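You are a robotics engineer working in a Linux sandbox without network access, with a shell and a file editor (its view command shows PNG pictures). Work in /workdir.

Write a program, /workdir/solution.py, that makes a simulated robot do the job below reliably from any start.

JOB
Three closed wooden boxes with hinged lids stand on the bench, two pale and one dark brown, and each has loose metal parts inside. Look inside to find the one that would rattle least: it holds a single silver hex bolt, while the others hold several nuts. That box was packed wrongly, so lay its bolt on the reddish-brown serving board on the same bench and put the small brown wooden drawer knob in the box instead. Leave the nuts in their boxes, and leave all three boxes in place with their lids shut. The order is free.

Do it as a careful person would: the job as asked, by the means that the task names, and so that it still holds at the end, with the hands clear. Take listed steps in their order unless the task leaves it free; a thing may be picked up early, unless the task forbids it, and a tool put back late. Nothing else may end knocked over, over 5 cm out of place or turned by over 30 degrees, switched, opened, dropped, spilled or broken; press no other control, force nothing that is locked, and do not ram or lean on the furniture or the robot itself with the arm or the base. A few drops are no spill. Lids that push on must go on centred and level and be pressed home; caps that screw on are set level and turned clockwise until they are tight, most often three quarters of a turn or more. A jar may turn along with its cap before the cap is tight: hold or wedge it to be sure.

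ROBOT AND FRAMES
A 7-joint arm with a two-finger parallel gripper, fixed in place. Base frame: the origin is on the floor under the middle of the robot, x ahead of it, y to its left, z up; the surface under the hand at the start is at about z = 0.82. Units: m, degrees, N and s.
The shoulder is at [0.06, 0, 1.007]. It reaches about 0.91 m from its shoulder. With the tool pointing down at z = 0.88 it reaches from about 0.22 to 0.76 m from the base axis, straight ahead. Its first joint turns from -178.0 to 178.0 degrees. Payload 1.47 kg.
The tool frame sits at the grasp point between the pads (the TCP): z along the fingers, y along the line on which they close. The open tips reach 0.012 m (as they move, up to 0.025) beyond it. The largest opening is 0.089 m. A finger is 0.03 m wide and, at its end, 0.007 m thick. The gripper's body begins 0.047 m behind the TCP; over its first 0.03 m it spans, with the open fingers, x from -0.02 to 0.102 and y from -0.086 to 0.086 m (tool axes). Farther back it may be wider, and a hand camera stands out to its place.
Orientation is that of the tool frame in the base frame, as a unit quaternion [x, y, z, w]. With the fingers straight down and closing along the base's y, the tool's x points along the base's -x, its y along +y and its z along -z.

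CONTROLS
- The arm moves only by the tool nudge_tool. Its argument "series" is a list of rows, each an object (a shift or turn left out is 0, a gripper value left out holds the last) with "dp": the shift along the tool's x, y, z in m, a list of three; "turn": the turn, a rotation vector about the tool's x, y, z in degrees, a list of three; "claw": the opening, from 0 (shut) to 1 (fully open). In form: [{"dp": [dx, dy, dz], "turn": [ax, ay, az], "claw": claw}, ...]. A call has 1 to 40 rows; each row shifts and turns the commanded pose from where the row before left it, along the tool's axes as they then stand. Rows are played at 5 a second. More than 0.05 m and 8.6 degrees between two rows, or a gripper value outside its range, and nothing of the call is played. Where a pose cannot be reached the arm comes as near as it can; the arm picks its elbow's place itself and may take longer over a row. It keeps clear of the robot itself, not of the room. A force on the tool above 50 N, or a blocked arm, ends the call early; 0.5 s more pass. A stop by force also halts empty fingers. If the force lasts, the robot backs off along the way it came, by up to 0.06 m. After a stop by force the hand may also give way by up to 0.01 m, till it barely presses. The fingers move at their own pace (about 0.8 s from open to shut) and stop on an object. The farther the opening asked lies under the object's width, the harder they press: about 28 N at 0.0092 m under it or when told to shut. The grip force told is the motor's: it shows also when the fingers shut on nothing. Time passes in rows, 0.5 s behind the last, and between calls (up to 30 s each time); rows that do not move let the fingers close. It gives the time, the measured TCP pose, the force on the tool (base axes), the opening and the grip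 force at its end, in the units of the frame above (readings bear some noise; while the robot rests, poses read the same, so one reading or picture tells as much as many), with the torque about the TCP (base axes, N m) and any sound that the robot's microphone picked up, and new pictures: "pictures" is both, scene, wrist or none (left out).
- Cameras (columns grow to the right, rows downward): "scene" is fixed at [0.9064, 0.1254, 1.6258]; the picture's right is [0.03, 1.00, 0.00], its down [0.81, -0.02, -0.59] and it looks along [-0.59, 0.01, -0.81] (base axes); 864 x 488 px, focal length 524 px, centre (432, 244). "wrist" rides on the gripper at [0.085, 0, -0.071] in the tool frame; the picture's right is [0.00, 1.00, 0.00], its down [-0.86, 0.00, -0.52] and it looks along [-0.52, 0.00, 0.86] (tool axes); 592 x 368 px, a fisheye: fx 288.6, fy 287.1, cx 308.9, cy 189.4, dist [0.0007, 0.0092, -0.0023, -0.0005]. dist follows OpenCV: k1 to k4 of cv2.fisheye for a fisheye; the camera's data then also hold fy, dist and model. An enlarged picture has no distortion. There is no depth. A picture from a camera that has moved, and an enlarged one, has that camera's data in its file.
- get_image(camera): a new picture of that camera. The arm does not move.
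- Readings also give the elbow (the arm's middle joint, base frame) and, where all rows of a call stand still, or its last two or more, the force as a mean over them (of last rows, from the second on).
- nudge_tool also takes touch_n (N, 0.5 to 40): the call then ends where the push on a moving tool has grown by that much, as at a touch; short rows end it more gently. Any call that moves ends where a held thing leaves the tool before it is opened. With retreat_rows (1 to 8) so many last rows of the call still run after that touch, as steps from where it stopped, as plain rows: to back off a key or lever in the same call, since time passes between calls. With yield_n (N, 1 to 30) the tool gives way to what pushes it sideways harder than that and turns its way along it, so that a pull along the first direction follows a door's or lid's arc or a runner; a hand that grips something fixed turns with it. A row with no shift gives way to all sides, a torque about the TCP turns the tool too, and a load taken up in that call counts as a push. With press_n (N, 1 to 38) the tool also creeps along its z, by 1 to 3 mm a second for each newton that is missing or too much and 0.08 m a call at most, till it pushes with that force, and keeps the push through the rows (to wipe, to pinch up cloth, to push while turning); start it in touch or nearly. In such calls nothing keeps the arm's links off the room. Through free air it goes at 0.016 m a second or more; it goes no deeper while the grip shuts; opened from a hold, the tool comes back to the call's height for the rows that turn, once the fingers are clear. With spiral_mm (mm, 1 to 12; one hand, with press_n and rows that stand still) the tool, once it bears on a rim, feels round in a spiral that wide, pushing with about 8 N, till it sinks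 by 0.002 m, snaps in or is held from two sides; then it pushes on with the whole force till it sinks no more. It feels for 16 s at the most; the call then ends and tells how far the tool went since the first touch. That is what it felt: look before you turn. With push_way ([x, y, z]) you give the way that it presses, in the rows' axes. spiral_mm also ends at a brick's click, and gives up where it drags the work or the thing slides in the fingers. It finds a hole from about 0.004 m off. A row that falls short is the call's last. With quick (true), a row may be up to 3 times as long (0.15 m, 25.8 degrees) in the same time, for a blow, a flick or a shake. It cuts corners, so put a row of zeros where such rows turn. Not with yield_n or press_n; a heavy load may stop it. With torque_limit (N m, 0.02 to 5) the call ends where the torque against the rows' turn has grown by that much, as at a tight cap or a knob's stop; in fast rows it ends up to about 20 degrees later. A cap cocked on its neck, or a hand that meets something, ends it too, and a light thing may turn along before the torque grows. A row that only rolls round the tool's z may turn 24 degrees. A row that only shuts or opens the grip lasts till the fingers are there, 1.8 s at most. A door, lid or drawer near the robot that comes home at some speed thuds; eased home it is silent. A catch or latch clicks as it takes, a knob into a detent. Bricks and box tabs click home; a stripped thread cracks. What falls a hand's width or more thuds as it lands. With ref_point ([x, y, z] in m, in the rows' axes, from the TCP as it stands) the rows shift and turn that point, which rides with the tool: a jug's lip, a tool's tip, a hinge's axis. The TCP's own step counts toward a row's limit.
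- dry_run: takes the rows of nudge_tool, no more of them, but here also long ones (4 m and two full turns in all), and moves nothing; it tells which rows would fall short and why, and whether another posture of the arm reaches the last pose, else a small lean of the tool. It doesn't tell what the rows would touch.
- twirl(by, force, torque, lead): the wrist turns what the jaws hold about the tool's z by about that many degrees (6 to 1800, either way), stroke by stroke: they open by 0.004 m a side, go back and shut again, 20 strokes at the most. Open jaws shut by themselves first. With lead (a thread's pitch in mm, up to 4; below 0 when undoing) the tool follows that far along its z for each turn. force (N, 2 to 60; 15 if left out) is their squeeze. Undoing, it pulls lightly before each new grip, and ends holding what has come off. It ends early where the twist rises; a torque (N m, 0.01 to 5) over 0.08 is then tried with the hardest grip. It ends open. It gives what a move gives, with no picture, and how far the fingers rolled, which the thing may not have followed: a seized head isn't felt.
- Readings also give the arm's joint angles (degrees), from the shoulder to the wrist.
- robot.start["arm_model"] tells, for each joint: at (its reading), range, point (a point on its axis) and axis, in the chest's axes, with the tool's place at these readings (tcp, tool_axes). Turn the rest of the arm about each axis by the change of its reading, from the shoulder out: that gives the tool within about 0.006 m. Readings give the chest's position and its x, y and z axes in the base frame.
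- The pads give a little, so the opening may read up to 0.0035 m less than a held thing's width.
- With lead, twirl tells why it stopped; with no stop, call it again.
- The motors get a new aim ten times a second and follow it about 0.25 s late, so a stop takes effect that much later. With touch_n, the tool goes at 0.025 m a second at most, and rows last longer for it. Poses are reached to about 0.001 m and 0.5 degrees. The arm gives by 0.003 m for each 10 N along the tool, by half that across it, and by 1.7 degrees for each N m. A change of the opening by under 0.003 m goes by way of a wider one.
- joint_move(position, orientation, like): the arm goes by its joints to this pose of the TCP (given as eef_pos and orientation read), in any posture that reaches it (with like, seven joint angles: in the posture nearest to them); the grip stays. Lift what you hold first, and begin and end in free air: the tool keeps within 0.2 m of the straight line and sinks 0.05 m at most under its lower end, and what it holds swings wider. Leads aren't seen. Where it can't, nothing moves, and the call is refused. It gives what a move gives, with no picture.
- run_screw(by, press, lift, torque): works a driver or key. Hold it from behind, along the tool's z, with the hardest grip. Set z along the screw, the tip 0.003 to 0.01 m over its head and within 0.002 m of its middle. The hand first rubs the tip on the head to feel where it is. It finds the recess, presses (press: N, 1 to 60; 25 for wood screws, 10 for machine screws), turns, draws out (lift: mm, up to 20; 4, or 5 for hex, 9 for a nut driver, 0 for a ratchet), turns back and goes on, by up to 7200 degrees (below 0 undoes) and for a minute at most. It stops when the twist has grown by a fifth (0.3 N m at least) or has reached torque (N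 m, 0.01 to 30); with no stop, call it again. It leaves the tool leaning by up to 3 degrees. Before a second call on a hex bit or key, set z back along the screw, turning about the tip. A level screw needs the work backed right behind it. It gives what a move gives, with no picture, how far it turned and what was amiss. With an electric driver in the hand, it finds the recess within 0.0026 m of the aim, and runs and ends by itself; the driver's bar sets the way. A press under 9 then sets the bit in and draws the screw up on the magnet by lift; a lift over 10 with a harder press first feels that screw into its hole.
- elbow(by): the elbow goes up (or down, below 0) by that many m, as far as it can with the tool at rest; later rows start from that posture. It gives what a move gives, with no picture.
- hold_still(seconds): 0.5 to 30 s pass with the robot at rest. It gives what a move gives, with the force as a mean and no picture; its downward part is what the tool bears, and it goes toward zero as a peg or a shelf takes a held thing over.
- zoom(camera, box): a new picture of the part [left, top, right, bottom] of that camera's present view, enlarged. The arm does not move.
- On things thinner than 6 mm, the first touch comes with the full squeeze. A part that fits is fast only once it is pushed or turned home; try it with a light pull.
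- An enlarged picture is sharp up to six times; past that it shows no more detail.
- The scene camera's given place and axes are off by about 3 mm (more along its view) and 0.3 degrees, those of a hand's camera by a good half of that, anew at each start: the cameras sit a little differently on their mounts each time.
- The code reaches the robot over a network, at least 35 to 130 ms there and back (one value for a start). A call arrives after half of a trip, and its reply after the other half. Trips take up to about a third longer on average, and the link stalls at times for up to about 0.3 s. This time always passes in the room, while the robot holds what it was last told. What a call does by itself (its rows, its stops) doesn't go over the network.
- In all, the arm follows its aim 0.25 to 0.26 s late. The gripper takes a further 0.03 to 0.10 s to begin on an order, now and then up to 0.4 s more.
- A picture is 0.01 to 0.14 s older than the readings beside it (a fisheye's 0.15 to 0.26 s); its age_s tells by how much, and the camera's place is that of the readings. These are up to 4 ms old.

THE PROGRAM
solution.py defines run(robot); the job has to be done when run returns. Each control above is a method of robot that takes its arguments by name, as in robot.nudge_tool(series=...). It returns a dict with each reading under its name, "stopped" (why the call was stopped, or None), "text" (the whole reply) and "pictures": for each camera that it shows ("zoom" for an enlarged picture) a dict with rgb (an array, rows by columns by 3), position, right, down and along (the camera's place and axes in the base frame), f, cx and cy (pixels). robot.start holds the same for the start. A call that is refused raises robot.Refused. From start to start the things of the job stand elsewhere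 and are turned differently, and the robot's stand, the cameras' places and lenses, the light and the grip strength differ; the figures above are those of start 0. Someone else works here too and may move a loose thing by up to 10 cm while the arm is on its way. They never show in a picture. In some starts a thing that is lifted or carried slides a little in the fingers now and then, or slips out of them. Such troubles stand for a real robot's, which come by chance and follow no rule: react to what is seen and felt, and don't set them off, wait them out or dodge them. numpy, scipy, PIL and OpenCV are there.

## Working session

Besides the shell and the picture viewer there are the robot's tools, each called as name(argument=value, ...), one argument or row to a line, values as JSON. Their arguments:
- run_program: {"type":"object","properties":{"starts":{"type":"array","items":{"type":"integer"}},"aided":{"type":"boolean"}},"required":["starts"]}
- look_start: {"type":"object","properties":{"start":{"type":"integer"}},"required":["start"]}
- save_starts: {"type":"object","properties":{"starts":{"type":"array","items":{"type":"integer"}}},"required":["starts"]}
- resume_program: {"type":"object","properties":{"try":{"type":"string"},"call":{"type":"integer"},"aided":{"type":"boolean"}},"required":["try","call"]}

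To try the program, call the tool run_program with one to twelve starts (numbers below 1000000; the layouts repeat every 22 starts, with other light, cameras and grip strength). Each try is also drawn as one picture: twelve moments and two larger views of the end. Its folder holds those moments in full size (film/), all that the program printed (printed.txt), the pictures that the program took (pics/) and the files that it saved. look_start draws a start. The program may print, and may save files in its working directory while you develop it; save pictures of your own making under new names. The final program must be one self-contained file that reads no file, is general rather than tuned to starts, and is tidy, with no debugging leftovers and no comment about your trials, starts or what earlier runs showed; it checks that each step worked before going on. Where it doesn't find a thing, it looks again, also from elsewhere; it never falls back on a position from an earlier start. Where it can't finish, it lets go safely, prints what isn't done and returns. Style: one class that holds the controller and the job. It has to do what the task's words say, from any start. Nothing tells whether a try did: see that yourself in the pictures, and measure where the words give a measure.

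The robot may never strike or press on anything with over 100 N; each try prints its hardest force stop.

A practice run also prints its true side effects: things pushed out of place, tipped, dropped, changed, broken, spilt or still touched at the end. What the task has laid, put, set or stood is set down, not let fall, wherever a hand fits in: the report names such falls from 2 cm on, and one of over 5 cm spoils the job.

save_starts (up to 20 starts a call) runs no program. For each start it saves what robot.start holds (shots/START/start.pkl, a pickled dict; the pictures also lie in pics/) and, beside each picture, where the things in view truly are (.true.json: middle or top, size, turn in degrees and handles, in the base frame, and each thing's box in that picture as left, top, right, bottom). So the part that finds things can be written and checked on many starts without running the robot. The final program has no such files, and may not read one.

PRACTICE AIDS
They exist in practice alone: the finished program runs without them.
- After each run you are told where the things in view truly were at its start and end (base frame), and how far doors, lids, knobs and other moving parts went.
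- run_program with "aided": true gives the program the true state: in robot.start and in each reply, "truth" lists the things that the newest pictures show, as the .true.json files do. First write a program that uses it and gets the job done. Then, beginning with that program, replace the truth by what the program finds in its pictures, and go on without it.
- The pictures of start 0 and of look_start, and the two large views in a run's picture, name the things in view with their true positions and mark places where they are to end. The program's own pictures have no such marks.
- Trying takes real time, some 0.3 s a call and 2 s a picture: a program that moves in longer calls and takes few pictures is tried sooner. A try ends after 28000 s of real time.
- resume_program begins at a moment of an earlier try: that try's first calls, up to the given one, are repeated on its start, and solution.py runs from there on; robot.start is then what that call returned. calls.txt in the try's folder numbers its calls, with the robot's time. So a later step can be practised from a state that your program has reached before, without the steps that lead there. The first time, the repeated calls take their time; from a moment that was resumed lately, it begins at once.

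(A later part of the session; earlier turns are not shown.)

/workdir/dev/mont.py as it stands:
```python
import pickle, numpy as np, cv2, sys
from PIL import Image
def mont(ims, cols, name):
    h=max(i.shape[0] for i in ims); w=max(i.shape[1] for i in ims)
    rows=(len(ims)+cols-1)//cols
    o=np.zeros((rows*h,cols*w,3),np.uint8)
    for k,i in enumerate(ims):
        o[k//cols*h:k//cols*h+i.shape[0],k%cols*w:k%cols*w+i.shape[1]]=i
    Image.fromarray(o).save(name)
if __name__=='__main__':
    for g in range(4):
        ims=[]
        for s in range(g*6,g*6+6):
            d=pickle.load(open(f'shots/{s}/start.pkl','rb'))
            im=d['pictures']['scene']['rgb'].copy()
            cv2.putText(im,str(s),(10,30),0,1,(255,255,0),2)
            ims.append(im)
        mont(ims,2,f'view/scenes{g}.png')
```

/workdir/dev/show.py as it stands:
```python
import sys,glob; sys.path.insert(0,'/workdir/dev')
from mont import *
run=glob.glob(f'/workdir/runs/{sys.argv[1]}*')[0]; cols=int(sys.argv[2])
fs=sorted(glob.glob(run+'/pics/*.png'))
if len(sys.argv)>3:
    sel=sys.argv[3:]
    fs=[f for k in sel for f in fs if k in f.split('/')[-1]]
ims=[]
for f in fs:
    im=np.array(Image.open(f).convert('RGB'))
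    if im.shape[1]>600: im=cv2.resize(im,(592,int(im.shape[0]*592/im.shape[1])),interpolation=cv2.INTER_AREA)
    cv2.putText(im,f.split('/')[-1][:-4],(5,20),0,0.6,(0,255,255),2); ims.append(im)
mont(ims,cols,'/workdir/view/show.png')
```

```bash
cd /workdir && cat > dev/tr.sh <<'E'
# usage: tr.sh run from to
awk -v a=$2 -v b=$3 '$1>=a && $1<=b' /workdir/runs/$1*/trace.txt | grep -v "follow {'step': 0.01} -> None" | grep -v 'detect_knob None' | sed -e "s/the force on the tool changed by as much as was asked; the commanded pose now lies on the row's line, as far along as the tool got/TOUCH/" -e "s/'//g" -e 's/, /,/g' -e 's/: /:/g' -e 's/-> None //' -e 's/  */ /g' -e 's/,back:.*//' | cut -c1-${4:-230} | cut -d' ' -f2,4-
E
sh dev/tr.sh 012_start3 40 200; echo; sh dev/tr.sh 012_start5 70 300 | grep -v "follow {step:0.045" | head -70
```

```text
41.8 follow {step:0.045,width:0.089} p=[0.4426,0.2685,1.0292] F=[-0.1,-1.1,1.1] w=0.0886/0.1 J=[33,-2,2,109,0,73,-146] err=[-0.6 -0.7 0.2]
41.8 measure_box True {pose:[0.4242,0.2694,0.7042,96.6727]}
41.8 spot True {name:bolt,at:[0.4201,0.2689,0.828],angle:92.121}
41.8 choose_grip {at:[0.4201,0.2689,0.828],yaw:362.121,lean:0,width:0.05,opening:0.064,gap:0.008
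44.2 follow {step:0.045,width:0.064} p=[0.421,0.2695,0.9513] F=[-0.2,-0.2,-0.9] w=0.0637/0.0 J=[34,-3,3,123,0,60,-146] err=[ 0.9 0.6 -0.1]
44.2 spot True {name:bolt,at:[0.4208,0.2692,0.828],angle:90.2733}
49.0 follow {step:0.01,touch_n:6.0} p=[0.42,0.2688,0.856] F=[-0.4,-0.6,-0.5] w=0.0637/0.1 J=[33,5,4,130,0,44,-144] err=[-0.8 -0.4 -1.4]
51.9 follow {step:0.0012,touch_n:3.0} -> stopped in row 11:TOUCH p=[0.4205,0.268,0.8482] F=[0.2,-0.5,0.8] w=0.0642/0.1 J=[33,6,4,131,0,43,-144] err=[ 0.5 -0.8 4.8]
52.7 follow {step:0.02} p=[0.4208,0.2685,0.8521] F=[-0.2,1.1,1.1] w=0.0634/0.0 J=[33,6,4,130,0,44,-144] err=[0.3 0.5 0.1]
54.2 set_opening {} p=[0.4208,0.2684,0.8523] F=[-0.4,-0.5,1.0] w=0.0504/28.3 J=[33,6,4,130,0,44,-144] 
56.2 follow {step:0.012} p=[0.4199,0.2684,0.929] F=[1.2,0.2,-0.1] w=0.0504/27.5 J=[32,-1,4,125,1,57,-144] err=[-0.9 0. -1.3]
59.6 follow {step:0.045,width:None} p=[0.5969,0.0816,0.8903] F=[0.8,-0.4,-0.5] w=0.0504/27.7 J=[17,18,-9,107,3,55,-143] err=[ 0.8 -0.7 0.9]
59.6 carry_over {at:[0.5961,0.0823,0.836],yaw:-30,lean:0,width:0.05,opening:0.062,gap:0.014
63.3 follow {step:0.045,width:None} p=[0.5956,0.0352,1.0372] F=[0.3,0.6,0.2] w=0.0504/27.4 J=[7,13,-15,92,29,80,-105] err=[-0.5 -0.1 1.5]
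63.3 detect_board {at:[0.5963,0.0831,0.836],whole:True}
65.3 follow {step:0.045,width:None} p=[0.5967,0.0849,0.8883] F=[-0.3,0.6,-0.7] w=0.0504/27.5 J=[24,19,-16,107,6,55,-86] err=[ 0.4 1.8 -1.1]
66.2 carry_over {at:[0.5963,0.0831,0.836],yaw:-90,lean:0,width:0.05,opening:0.062,gap:0.014
67.6 follow {step:0.006,touch_n:5.0} p=[0.5961,0.083,0.8695] F=[-0.9,-0.2,0.0] w=0.0504/27.6 J=[23,20,-16,108,7,53,-86] err=[-0.2 -0.1 0.1]
70.6 follow {step:0.0012,touch_n:3.0} -> stopped in row 12:TOUCH p=[0.5957,0.0821,0.8605] F=[-0.4,-0.2,0.5] w=0.0504/27.9 J=[23,21,-16,109,7,51,-86] err=[-0.4 -0.9 9.1]
71.8 set_opening {} p=[0.5957,0.0821,0.8604] F=[-0.2,-1.3,0.2] w=0.0619/0.0 J=[23,21,-16,109,7,51,-86] 
74.1 follow {step:0.012} p=[0.5966,0.0824,0.9497] F=[0.4,-0.2,-1.3] w=0.0619/0.1 J=[23,15,-16,101,4,64,-84] err=[ 0.9 0.3 -0.7]
76.9 follow {step:0.045,width:0.089} p=[0.5727,0.0427,1.036] F=[0.0,0.4,0.6] w=0.089/0.1 J=[16,-2,-20,113,25,60,-74] err=[-0.1 0.3 0.3]
76.9 detect_board {at:[0.5964,0.0831,0.836],whole:True}
78.5 follow {step:0.045,width:0.089} p=[0.5732,0.0423,0.9958] F=[-0.6,1.4,0.0] w=0.089/0.0 J=[16,-1,-19,118,27,54,-78] err=[ 0.4 -0.1 0.1]
78.5 spot True {name:bolt,at:[0.596,0.083,0.836],angle:-178.6189,lean:0,width:0.05}
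84.0 follow {step:0.045,width:0.089} p=[0.4435,0.2688,1.0281] F=[0.8,-0.2,-0.1] w=0.089/0.0 J=[34,-2,1,109,0,73,-145] err=[-0.7 -0.8 -0.9]
84.0 measure_box True {pose:[0.4235,0.2701,0.5687,97.8495]}
87.0 follow {step:0.045,width:0.089} p=[0.5785,0.285,0.9805] F=[0.1,0.2,-0.4] w=0.089/0.1 J=[24,40,-6,58,22,99,-131] err=[0.8 1.5 0.8]
87.8 detect_knob {at:[0.538,0.306,0.82],angle:0.0,score:1.5953}
87.8 spot True {name:knob,at:[0.538,0.306,0.82],angle:0.0}
87.8 choose_grip {at:[0.538,0.306,0.82],yaw:150,lean:30,width:0.037,opening:0.062,gap:0.005
101.7 follow {step:0.045,width:0.062} p=[0.5865,0.2774,0.9434] F=[-1.0,0.1,0.0] w=0.062/0.0 J=[33,49,-30,54,41,105,40] err=[-0.7 -0.2 1. ]
101.7 detect_knob {at:[0.539,0.305,0.82],angle:0.0,score:1.176}
101.7 spot True {name:knob,at:[0.539,0.305,0.82],angle:0.0}
106.9 follow {step:0.01,touch_n:6.0} p=[0.5441,0.3038,0.8557] F=[0.0,0.7,0.6] w=0.062/0.0 J=[42,44,-30,77,42,88,36] err=[ 0.2 1.2 -0.1]
108.5 set_opening {} p=[0.544,0.304,0.8556] F=[0.7,0.2,-0.5] w=0.0/22.5 J=[42,44,-30,77,42,88,36] 
109.8 set_opening {} p=[0.544,0.304,0.8556] F=[0.0,0.6,0.1] w=0.0141/0.0 J=[42,44,-30,77,42,88,36] 
112.0 follow {step:0.012} p=[0.583,0.2795,0.9336] F=[0.6,-0.6,0.6] w=0.0141/0.0 J=[33,48,-28,58,40,102,40] err=[ 0.2 -1.6 0.1]
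119.3 follow {step:0.045,width:0.089} p=[0.443,0.2709,1.0289] F=[-0.2,-0.7,0.8] w=0.0888/0.1 J=[44,-2,-8,109,0,73,-145] err=[-0.5 0.6 -0.1]
119.3 measure_box True {pose:[0.4236,0.2693,0.6228,96.878]}
122.4 follow {step:0.045,width:0.089} p=[0.5788,0.2822,0.9795] F=[-0.2,0.2,0.1] w=0.0888/0.1 J=[28,40,-14,59,27,99,-134] err=[ 0.1 -0.3 -0.2]
122.4 detect_knob {at:[0.51,0.351,0.82],angle:0.0,score:1.2673}
122.4 spot True {name:knob,at:[0.51,0.351,0.82],angle:0.0}
122.4 choose_grip None
122.4 choose_grip None
134.4 follow {step:0.045,width:0.089} p=[0.4436,0.2691,1.0295] F=[0.0,-0.8,-0.4] w=0.0888/0.0 J=[44,-2,-9,109,0,73,-146] err=[-0. -0.4 0.5]
134.4 measure_box True {pose:[0.4238,0.2695,0.7092,97.3003]}
136.1 follow {step:0.045,width:0.055} p=[0.4727,0.2708,1.054] F=[1.3,-0.3,0.0] w=0.0545/0.1 J=[44,-9,-6,118,-16,57,-135] err=[ 0.6 0.7 -0.7]
138.3 follow {step:0.01,touch_n:8.0} p=[0.4854,0.2697,1.017] F=[0.3,-0.3,0.1] w=0.0545/0.0 J=[43,-7,-6,122,-16,50,-135] err=[-0.3 -0.5 -0.1]
139.7 set_opening {} p=[0.4854,0.2698,1.017] F=[0.7,0.9,-0.2] w=0.04/8.3 J=[43,-7,-6,122,-16,50,-135] 
147.6 follow {step:0.012} p=[0.3437,0.2674,0.9044] F=[-1.5,-0.9,3.8] w=0.04/7.9 J=[51,-17,-4,149,-19,40,-119] err=[ 0.7 -1.1 1.9]
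149.4 set_opening {} p=[0.3437,0.2673,0.9045] F=[-0.4,-0.5,0.2] w=0.0547/0.0 J=[51,-17,-4,148,-19,40,-119] 
150.7 follow {step:0.02} p=[0.3341,0.2682,0.947] F=[0.0,0.4,-0.1] w=0.0547/0.1 J=[52,-22,-3,146,-17,48,-121] err=[-0.5 1. -1.3]
150.7 measure_box True {pose:[0.4209,0.2687,1.0153,0.0]}
150.7 choose_grip {at:[0.51,0.351,0.82],yaw:0,lean:-15,width:0.037,opening:0.062,gap:0.0131
155.0 follow {step:0.045,width:0.062} p=[0.5392,0.3515,0.9501] F=[-0.7,0.2,-0.2] w=0.0617/0.1 J=[37,38,-7,65,12,90,-150] err=[ 0.5 0.5 -0.8]
155.0 detect_knob {at:[0.509,0.352,0.82],angle:0.0,score:1.5299}
155.0 spot True {name:knob,at:[0.509,0.352,0.82],angle:0.0}
160.2 follow {step:0.01,touch_n:6.0} p=[0.5132,0.3506,0.855] F=[-0.2,0.2,0.5] w=0.0617/0.0 J=[40,36,-8,84,13,74,-152] err=[ 0.4 -0.4 0.7]
162.2 set_opening {} p=[0.5133,0.3504,0.8552] F=[-0.7,-0.1,-0.2] w=0.0365/27.6 J=[40,36,-8,84,13,74,-152] 
163.4 follow {step:0.012} p=[0.5211,0.3497,0.886] F=[-0.4,-0.6,-0.1] w=0.0365/27.9 J=[39,36,-7,79,13,78,-151] err=[-0.2 -0.7 0.8]
165.9 follow {step:0.045,width:None} p=[0.5949,0.256,0.8839] F=[0.0,-0.7,-0.2] w=0.0365/27.6 J=[30,41,-10,71,12,83,-162] err=[ 0.1 -0. -0.4]
165.9 carry_over {at:[0.584,0.256,0.82],yaw:0,lean:-15,width:0.037,opening:0.049,gap:0.014
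167.4 follow {step:0.006,touch_n:5.0} p=[0.5868,0.2564,0.8644] F=[1.3,-0.5,0.6] w=0.0365/26.8 J=[30,40,-10,76,12,79,-162] err=[0. 0.4 0.1]
170.2 follow {step:0.0012,touch_n:3.0} -> stopped in row 11:TOUCH p=[0.5871,0.2562,0.8554] F=[-0.4,0.0,-0.5] w=0.0365/27.8 J=[30,41,-10,76,12,78,-162] err=[ 0.3 -0.2 9.1]
171.5 set_opening {} p=[0.5871,0.2562,0.8554] F=[-0.1,0.3,-0.7] w=0.0489/0.2 J=[30,41,-10,76,12,78,-162] 
173.8 follow {step:0.012} p=[0.6094,0.2567,0.9416] F=[-0.8,0.0,-0.1] w=0.0489/0.1 J=[27,44,-8,56,11,94,-160] err=[-1. 0.5 -0.7]
176.1 follow {step:0.045,width:0.055} p=[0.3293,0.2664,0.9414] F=[-0.2,-0.2,0.1] w=0.0546/0.2 J=[52,-23,-2,147,-17,47,-120] err=[-0.4 -0.7 0.3]
176.1 measure_box True {pose:[0.4204,0.2684,0.9965,0.0]}
178.5 follow {step:0.01,touch_n:8.0} p=[0.3398,0.2671,0.9035] F=[0.0,-0.1,0.0] w=0.0546/0.1 J=[50,-18,-3,149,-18,39,-120] err=[0.3 0.1 1. ]
179.9 set_opening {} p=[0.3399,0.2668,0.9031] F=[0.5,-0.7,-0.1] w=0.0398/8.2 J=[50,-17,-3,149,-18,39,-120] 
185.6 follow {step:0.012} p=[0.4825,0.2692,1.0153] F=[0.1,-0.4,1.3] w=0.0398/8.1 J=[46,-7,-9,122,-16,50,-135] err=[ 1. -0.3 -0.4]
186.8 set_opening {} p=[0.4825,0.2692,1.0153] F=[-1.0,-0.1,-1.0] w=0.055/0.1 J=[46,-7,-9,122,-16,50,-135] 
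188.1 follow {step:0.02} p=[0.4691,0.2691,1.0574] F=[-0.1,0.7,0.1] w=0.055/0.0 J=[47,-10,-8,119,-16,57,-135] err=[-1.6 0.1 -0.9]
189.4 follow {step:0.045,width:0.089} p=[0.4409,0.2689,1.0297] F=[-0.1,-0.6,-0.1] w=0.089/0.0 J=[46,-3,-11,110,-1,73,-145] err=[0.5 0.1 0.7]
189.4 measure_box True {pose:[0.4268,0.2681,0.9039,95.1433]}
193.8 follow {step:0.045,width:0.089} p=[0.6074,0.2157,0.9793] F=[0.3,0.1,0.2] w=0.089/0.1 J=[28,31,-23,76,34,87,-118] err=[-0.1 0.4 -0.4]
193.8 detect_knob {at:[0.584,0.256,0.82],angle:0.0,score:1.6233}
193.8 spot True {name:knob,at:[0.584,0.256,0.82],angle:0.0,lean:-15,width:0.037}
193.8 choose_grip {at:[0.584,0.256,0.82],yaw:-150,lean:0,width:0.037,opening:0.062,gap:0.014
199.6 follow {step:0.045,width:0.062} p=[0.5841,0.2559,0.9503] F=[0.3,-0.4,0.6] w=0.0616/0.1 J=[58,28,-40,89,19,70,-16] err=[ 0.1 -0.1 -0.7]
199.6 detect_knob {at:[0.581,0.255,0.82],angle:0.0,score:1.5136}
199.6 spot True {name:knob,at:[0.581,0.255,0.82],angle:0.0,lean:-15,width:0.037}

70.2 carry_over {at:[0.5235,0.0427,0.836],yaw:-60,lean:0,width:0.05,opening:0.062,gap:0.014
71.6 follow {step:0.006,touch_n:5.0} p=[0.5239,0.044,0.869] F=[-0.2,1.3,-0.3] w=0.05/23.0 J=[15,7,-10,126,1,47,-116] err=[ 0.4 1.3 -0.4]
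73.7 follow {step:0.0012,touch_n:3.0} -> stopped in row 7:TOUCH p=[0.523,0.0437,0.8618] F=[0.2,0.3,-0.4] w=0.05/23.0 J=[15,7,-10,127,2,46,-116] err=[-0.9 -0.3 10.4]
75.3 set_opening {} p=[0.523,0.0438,0.8618] F=[0.6,-0.4,-0.4] w=0.0619/0.1 J=[15,7,-10,127,2,46,-116] 
77.5 follow {step:0.012} p=[0.5239,0.0445,0.9513] F=[0.6,-0.9,-0.1] w=0.0619/0.1 J=[15,0,-10,119,0,60,-114] err=[ 0.9 0.7 -0.5]
80.0 detect_board {at:[0.5233,0.0425,0.836],whole:True}
81.6 spot True {name:bolt,at:[0.5229,0.0448,0.836],angle:-149.4925,lean:0,width:0.05}
86.5 measure_box True {pose:[0.4246,0.27,-0.3428,96.6137]}
90.8 detect_knob {at:[0.511,0.293,0.82],angle:0.0,score:1.5841}
90.8 spot True {name:knob,at:[0.511,0.293,0.82],angle:0.0}
90.8 choose_grip None
90.8 choose_grip None
103.2 measure_box True {pose:[0.4248,0.27,-0.3383,96.06]}
107.1 follow {step:0.01,touch_n:8.0} p=[0.4859,0.2699,1.0174] F=[0.5,0.4,-0.1] w=0.0547/0.0 J=[29,-6,8,121,-14,50,-135] err=[ 1.8 0.3 -0.1]
109.1 set_opening {} p=[0.4846,0.2693,1.0166] F=[0.8,-0.3,0.5] w=0.04/4.5 J=[29,-7,8,121,-14,50,-136] 
116.7 follow {step:0.012} p=[0.3435,0.27,0.9042] F=[-1.9,0.1,3.8] w=0.04/4.8 J=[34,-17,14,149,-11,38,-124] err=[-0.5 -0.4 1.7]
117.9 set_opening {} p=[0.3435,0.27,0.9031] F=[0.2,-0.2,0.6] w=0.055/0.0 J=[34,-17,14,149,-11,38,-124] 
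119.1 follow {step:0.02} p=[0.335,0.2704,0.9449] F=[0.8,0.2,-0.4] w=0.055/0.0 J=[36,-22,13,146,-9,46,-126] err=[ 0.7 0.4 -2. ]
119.1 measure_box True {pose:[0.4207,0.2697,0.0338,0.0]}
119.1 choose_grip {at:[0.511,0.293,0.82],yaw:-180,lean:8,width:0.037,opening:0.062,gap:0.014
126.4 detect_knob {at:[0.519,0.292,0.82],angle:0.0,score:1.4115}
126.4 spot True {name:knob,at:[0.519,0.292,0.82],angle:0.0}
131.8 follow {step:0.01,touch_n:6.0} p=[0.5119,0.2923,0.8527] F=[-0.1,0.2,-0.6] w=0.0621/0.0 J=[24,25,9,102,0,59,32] err=[-0.4 -0.7 -0.3]
133.7 set_opening {} p=[0.5119,0.2923,0.853] F=[-0.1,1.0,0.1] w=0.0377/23.5 J=[24,25,9,102,0,59,32] 
134.9 follow {step:0.012} p=[0.517,0.292,0.884] F=[0.2,-0.2,0.1] w=0.0377/23.6 J=[23,24,9,99,1,64,32] err=[ 0.9 -0.3 1. ]
137.6 carry_over {at:[0.588,0.224,0.82],yaw:-180,lean:8,width:0.037,opening:0.049,gap:0.014
139.1 follow {step:0.006,touch_n:5.0} p=[0.589,0.2236,0.8631] F=[0.8,-0.8,0.8] w=0.0377/23.9 J=[17,32,6,90,0,66,22] err=[-0.3 -0.4 0.1]
142.1 follow {step:0.0012,touch_n:3.0} -> stopped in row 12:TOUCH p=[0.5893,0.2239,0.853] F=[-0.1,-0.6,1.1] w=0.0377/23.8 J=[17,32,6,90,0,65,22] err=[0.3 0.3 8. ]
143.4 set_opening {} p=[0.5894,0.2239,0.853] F=[0.1,-0.5,-0.5] w=0.0495/0.1 J=[17,32,6,90,0,65,22] 
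145.6 follow {step:0.012} p=[0.6006,0.2241,0.9413] F=[-0.4,-0.3,0.2] w=0.0495/0.0 J=[17,30,6,79,0,78,22] err=[-1.3 0.2 -0.8]
152.4 measure_box True {pose:[0.4218,0.2702,-0.2993,0.0]}
154.8 follow {step:0.01,touch_n:8.0} p=[0.3401,0.2699,0.9031] F=[0.3,0.8,-0.2] w=0.0549/0.0 J=[31,-18,18,149,-9,38,-125] err=[-0.9 -0.7 0.6]
155.9 set_opening {} p=[0.3399,0.2699,0.9029] F=[-0.6,1.4,-0.5] w=0.0403/5.3 J=[31,-18,18,149,-10,38,-124] 
161.8 follow {step:0.012} p=[0.484,0.2713,1.0161] F=[0.7,-1.8,-0.5] w=0.0403/5.0 J=[26,-6,10,121,-14,50,-136] err=[1. 1.4 0.4]
163.0 set_opening {} p=[0.4839,0.2715,1.0162] F=[-0.8,0.3,0.6] w=0.0547/0.1 J=[26,-6,10,121,-14,50,-136] 
164.3 follow {step:0.02} p=[0.4726,0.2703,1.0599] F=[0.9,0.6,0.3] w=0.0547/0.1 J=[27,-10,10,118,-12,57,-137] err=[ 0.4 -1.3 0.7]
165.6 measure_box True {pose:[0.4277,0.2713,-0.0445,96.0632]}
170.1 detect_knob {at:[0.59,0.224,0.82],angle:0.0,score:1.5719}
170.1 spot True {name:knob,at:[0.59,0.224,0.82],angle:0.0,lean:8,width:0.037}
170.1 choose_grip {at:[0.59,0.224,0.82],yaw:-150,lean:0,width:0.037,opening:0.062,gap:0.014
174.8 detect_knob {at:[0.587,0.223,0.82],angle:0.0,score:1.422}
174.8 spot True {name:knob,at:[0.587,0.223,0.82],angle:0.0,lean:8,width:0.037}
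179.7 follow {step:0.01,touch_n:6.0} p=[0.5897,0.2222,0.8519] F=[-0.2,-0.7,-0.5] w=0.062/0.1 J=[37,28,-17,100,9,53,-13] err=[-0.3 -1.8 0.9]
182.1 set_opening {} p=[0.5905,0.2245,0.851] F=[-0.5,0.2,-0.3] w=0.0366/23.8 J=[37,28,-16,100,9,53,-13] 
183.3 follow {step:0.012} p=[0.5907,0.226,0.8803] F=[0.8,-0.3,-0.5] w=0.0366/23.5 J=[37,26,-17,98,8,57,-12] err=[ 0.2 1.5 -0.7]
190.4 set_opening {} p=[0.5324,0.2406,1.0638] F=[0.3,0.5,0.6] w=0.0137/0.1 J=[35,10,-9,89,1,81,-53] 
194.3 measure_box True {pose:[0.4281,0.2716,0.0303,95.594]}
195.5 measure_box True {pose:[0.4284,0.2716,0.0204,94.9788]}
195.5 detect_knob {at:[0.4104,0.2356,0.828],angle:0.0,score:0.7827}
195.5 detect_knob {at:[0.5093,0.0725,0.836],angle:0.0,score:0.7788}
195.5 detect_knob {at:[0.675,0.708,0.82],angle:0.0,score:0.8967}
195.5 spot True {name:knob,at:[0.675,0.708,0.82],angle:0.0,lean:0,width:0.037}
206.1 detect_knob {at:[0.836,0.486,0.82],angle:0.0,score:0.9981}
206.1 spot True {name:knob,at:[0.836,0.486,0.82],angle:0.0,lean:0,width:0.037}
219.0 spot False {name:knob,at:[0.836,0.486,0.82],angle:0.0,lean:0,width:0.037}
223.8 detect_knob {at:[0.544,0.339,0.82],angle:0.0,score:1.2302}
223.8 spot True {name:knob,at:[0.544,0.339,0.82],angle:0.0,lean:0,width:0.037}
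234.6 detect_knob {at:[0.544,0.334,0.82],angle:0.0,score:1.1844}
234.6 spot True {name:knob,at:[0.544,0.334,0.82],angle:0.0,lean:0,width:0.037}
234.6 choose_grip None
234.6 choose_grip None
246.8 measure_box True {pose:[0.4279,0.2705,0.0673,94.9382]}
250.7 follow {step:0.01,touch_n:8.0} p=[0.4842,0.2694,1.0177] F=[0.1,0.8,-0.3] w=0.0549/0.2 J=[45,-7,-8,121,-16,51,-134] err=[-0.5 -1.2 -0.2]
251.9 set_opening {} p=[0.4846,0.2708,1.0181] F=[-0.3,0.6,1.7] w=0.0401/4.7 J=[45,-7,-8,121,-16,51,-134] 
259.5 follow {step:0.012} p=[0.3466,0.2697,0.9037] F=[-1.0,-1.5,2.5] w=0.0401/4.4 J=[48,-16,0,148,-18,39,-119] err=[-0.4 -0.7 1.2]
260.7 set_opening {} p=[0.3464,0.27,0.9025] F=[-0.3,-0.6,0.0] w=0.0548/0.0 J=[48,-16,0,148,-18,39,-119] 
261.9 follow {step:0.02} p=[0.3377,0.2692,0.9464] F=[-0.4,-0.6,0.4] w=0.0548/0.0 J=[51,-22,-2,145,-16,48,-120] err=[ 0.3 -0.8 0.1]
261.9 measure_box True {pose:[0.4257,0.2694,0.0419,0.0]}
261.9 choose_grip {at:[0.544,0.334,0.82],yaw:-150,lean:-15,width:0.037,opening:0.062,gap:0.0096
269.8 detect_knob {at:[0.545,0.333,0.82],angle:0.0,score:1.1415}
```

```bash
cd /workdir && grep -h "stopped" runs/012_start5/trace.txt | grep -v "as much as was asked" | cut -c1-420; awk '$1>183 && $1<191' runs/012_start5/trace.txt | cut -c1-200; python - <<'E'
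import pickle
s=pickle.load(open('/workdir/shots/0/start.pkl','rb')); print(s['arm_model']['range'])
E
grep -n "get_image\|zoom" runs/012_start3/calls.txt | awk '$2>58 && $2<125' | tr '\n' ';'; ls runs/012_start3/pics/*.png | sed 's/.*\///' | tr '\n' ' '
```

```text
 189.3   249 follow {'step': 0.045, 'width': None} -> stopped in row 16: the held thing left the tool; the commanded pose is now the measured one p=[0.532, 0.2408, 1.0641] F=[0.1, 0.1, 0.1] w=0.0/14.1 J=[35, 10, -9, 89, 1, 81, -53] thud err=[114.3 -30.5 127.1]
 183.3   241 follow {'step': 0.012} -> None p=[0.5907, 0.226, 0.8803] F=[0.8, -0.3, -0.5] w=0.0366/23.5 J=[37, 26, -17, 98, 8, 57, -12]  err=[ 0.2  1.5 -0.7]
 189.3   249 follow {'step': 0.045, 'width': None} -> stopped in row 16: the held thing left the tool; the commanded pose is now the measured one p=[0.532, 0.2408, 1.0641] F=[0.1, 0.1, 0.1] w=0.0/14.1
 190.4   250 set_opening {} -> None p=[0.5324, 0.2406, 1.0638] F=[0.3, 0.5, 0.6] w=0.0137/0.1 J=[35, 10, -9, 89, 1, 81, -53] 
[[-175.0, 175.0], [-116.0, 118.0], [-175.0, 175.0], [-3.0, 181.0], [-175.0, 175.0], [-95.0, 178.0], [-175.0, 175.0]]
31:31 59.7 s get_image;33:33 63.4 s get_image;41:41 77.0 s get_image;43:43 78.7 s get_image;44:44 78.8 s zoom;46:46 84.1 s get_image;49:49 88.0 s get_image;50:50 88.1 s zoom;52:52 101.8 s get_image;53:53 101.9 s zoom;59:59 119.4 s get_image;61:61 122.5 s get_image;62:62 122.7 s zoom;000_scene.png 000_wrist.png 002_wrist.png 005_wrist.png 009_wrist.png 011_wrist.png 020_wrist.png 021_zoom.png 024_wrist.png 026_wrist.png 029_wrist.png 030_zoom.png 039_wrist.png 041_wrist.png 052_wrist.png 054_wrist.png 055_zoom.png 058_wrist.png 061_wrist.png 062_zoom.png 065_wrist.png 066_zoom.png 074_wrist.png 076_wrist.png 077_zoom.png 080_wrist.png 088_wrist.png 090_wrist.png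 091_zoom.png 103_wrist.png 111_wrist.png 114_wrist.png 115_zoom.png 118_wrist.png 119_zoom.png 130_wrist.png 131_zoom.png 134_wrist.png 142_wrist.png 
```

```bash
cd /workdir && python dev/show.py 012_start3 3 029_w 039_w 054_w 061_w 065_w 076_w 090_w 130_w 134_w
```

```text
(no output)
```

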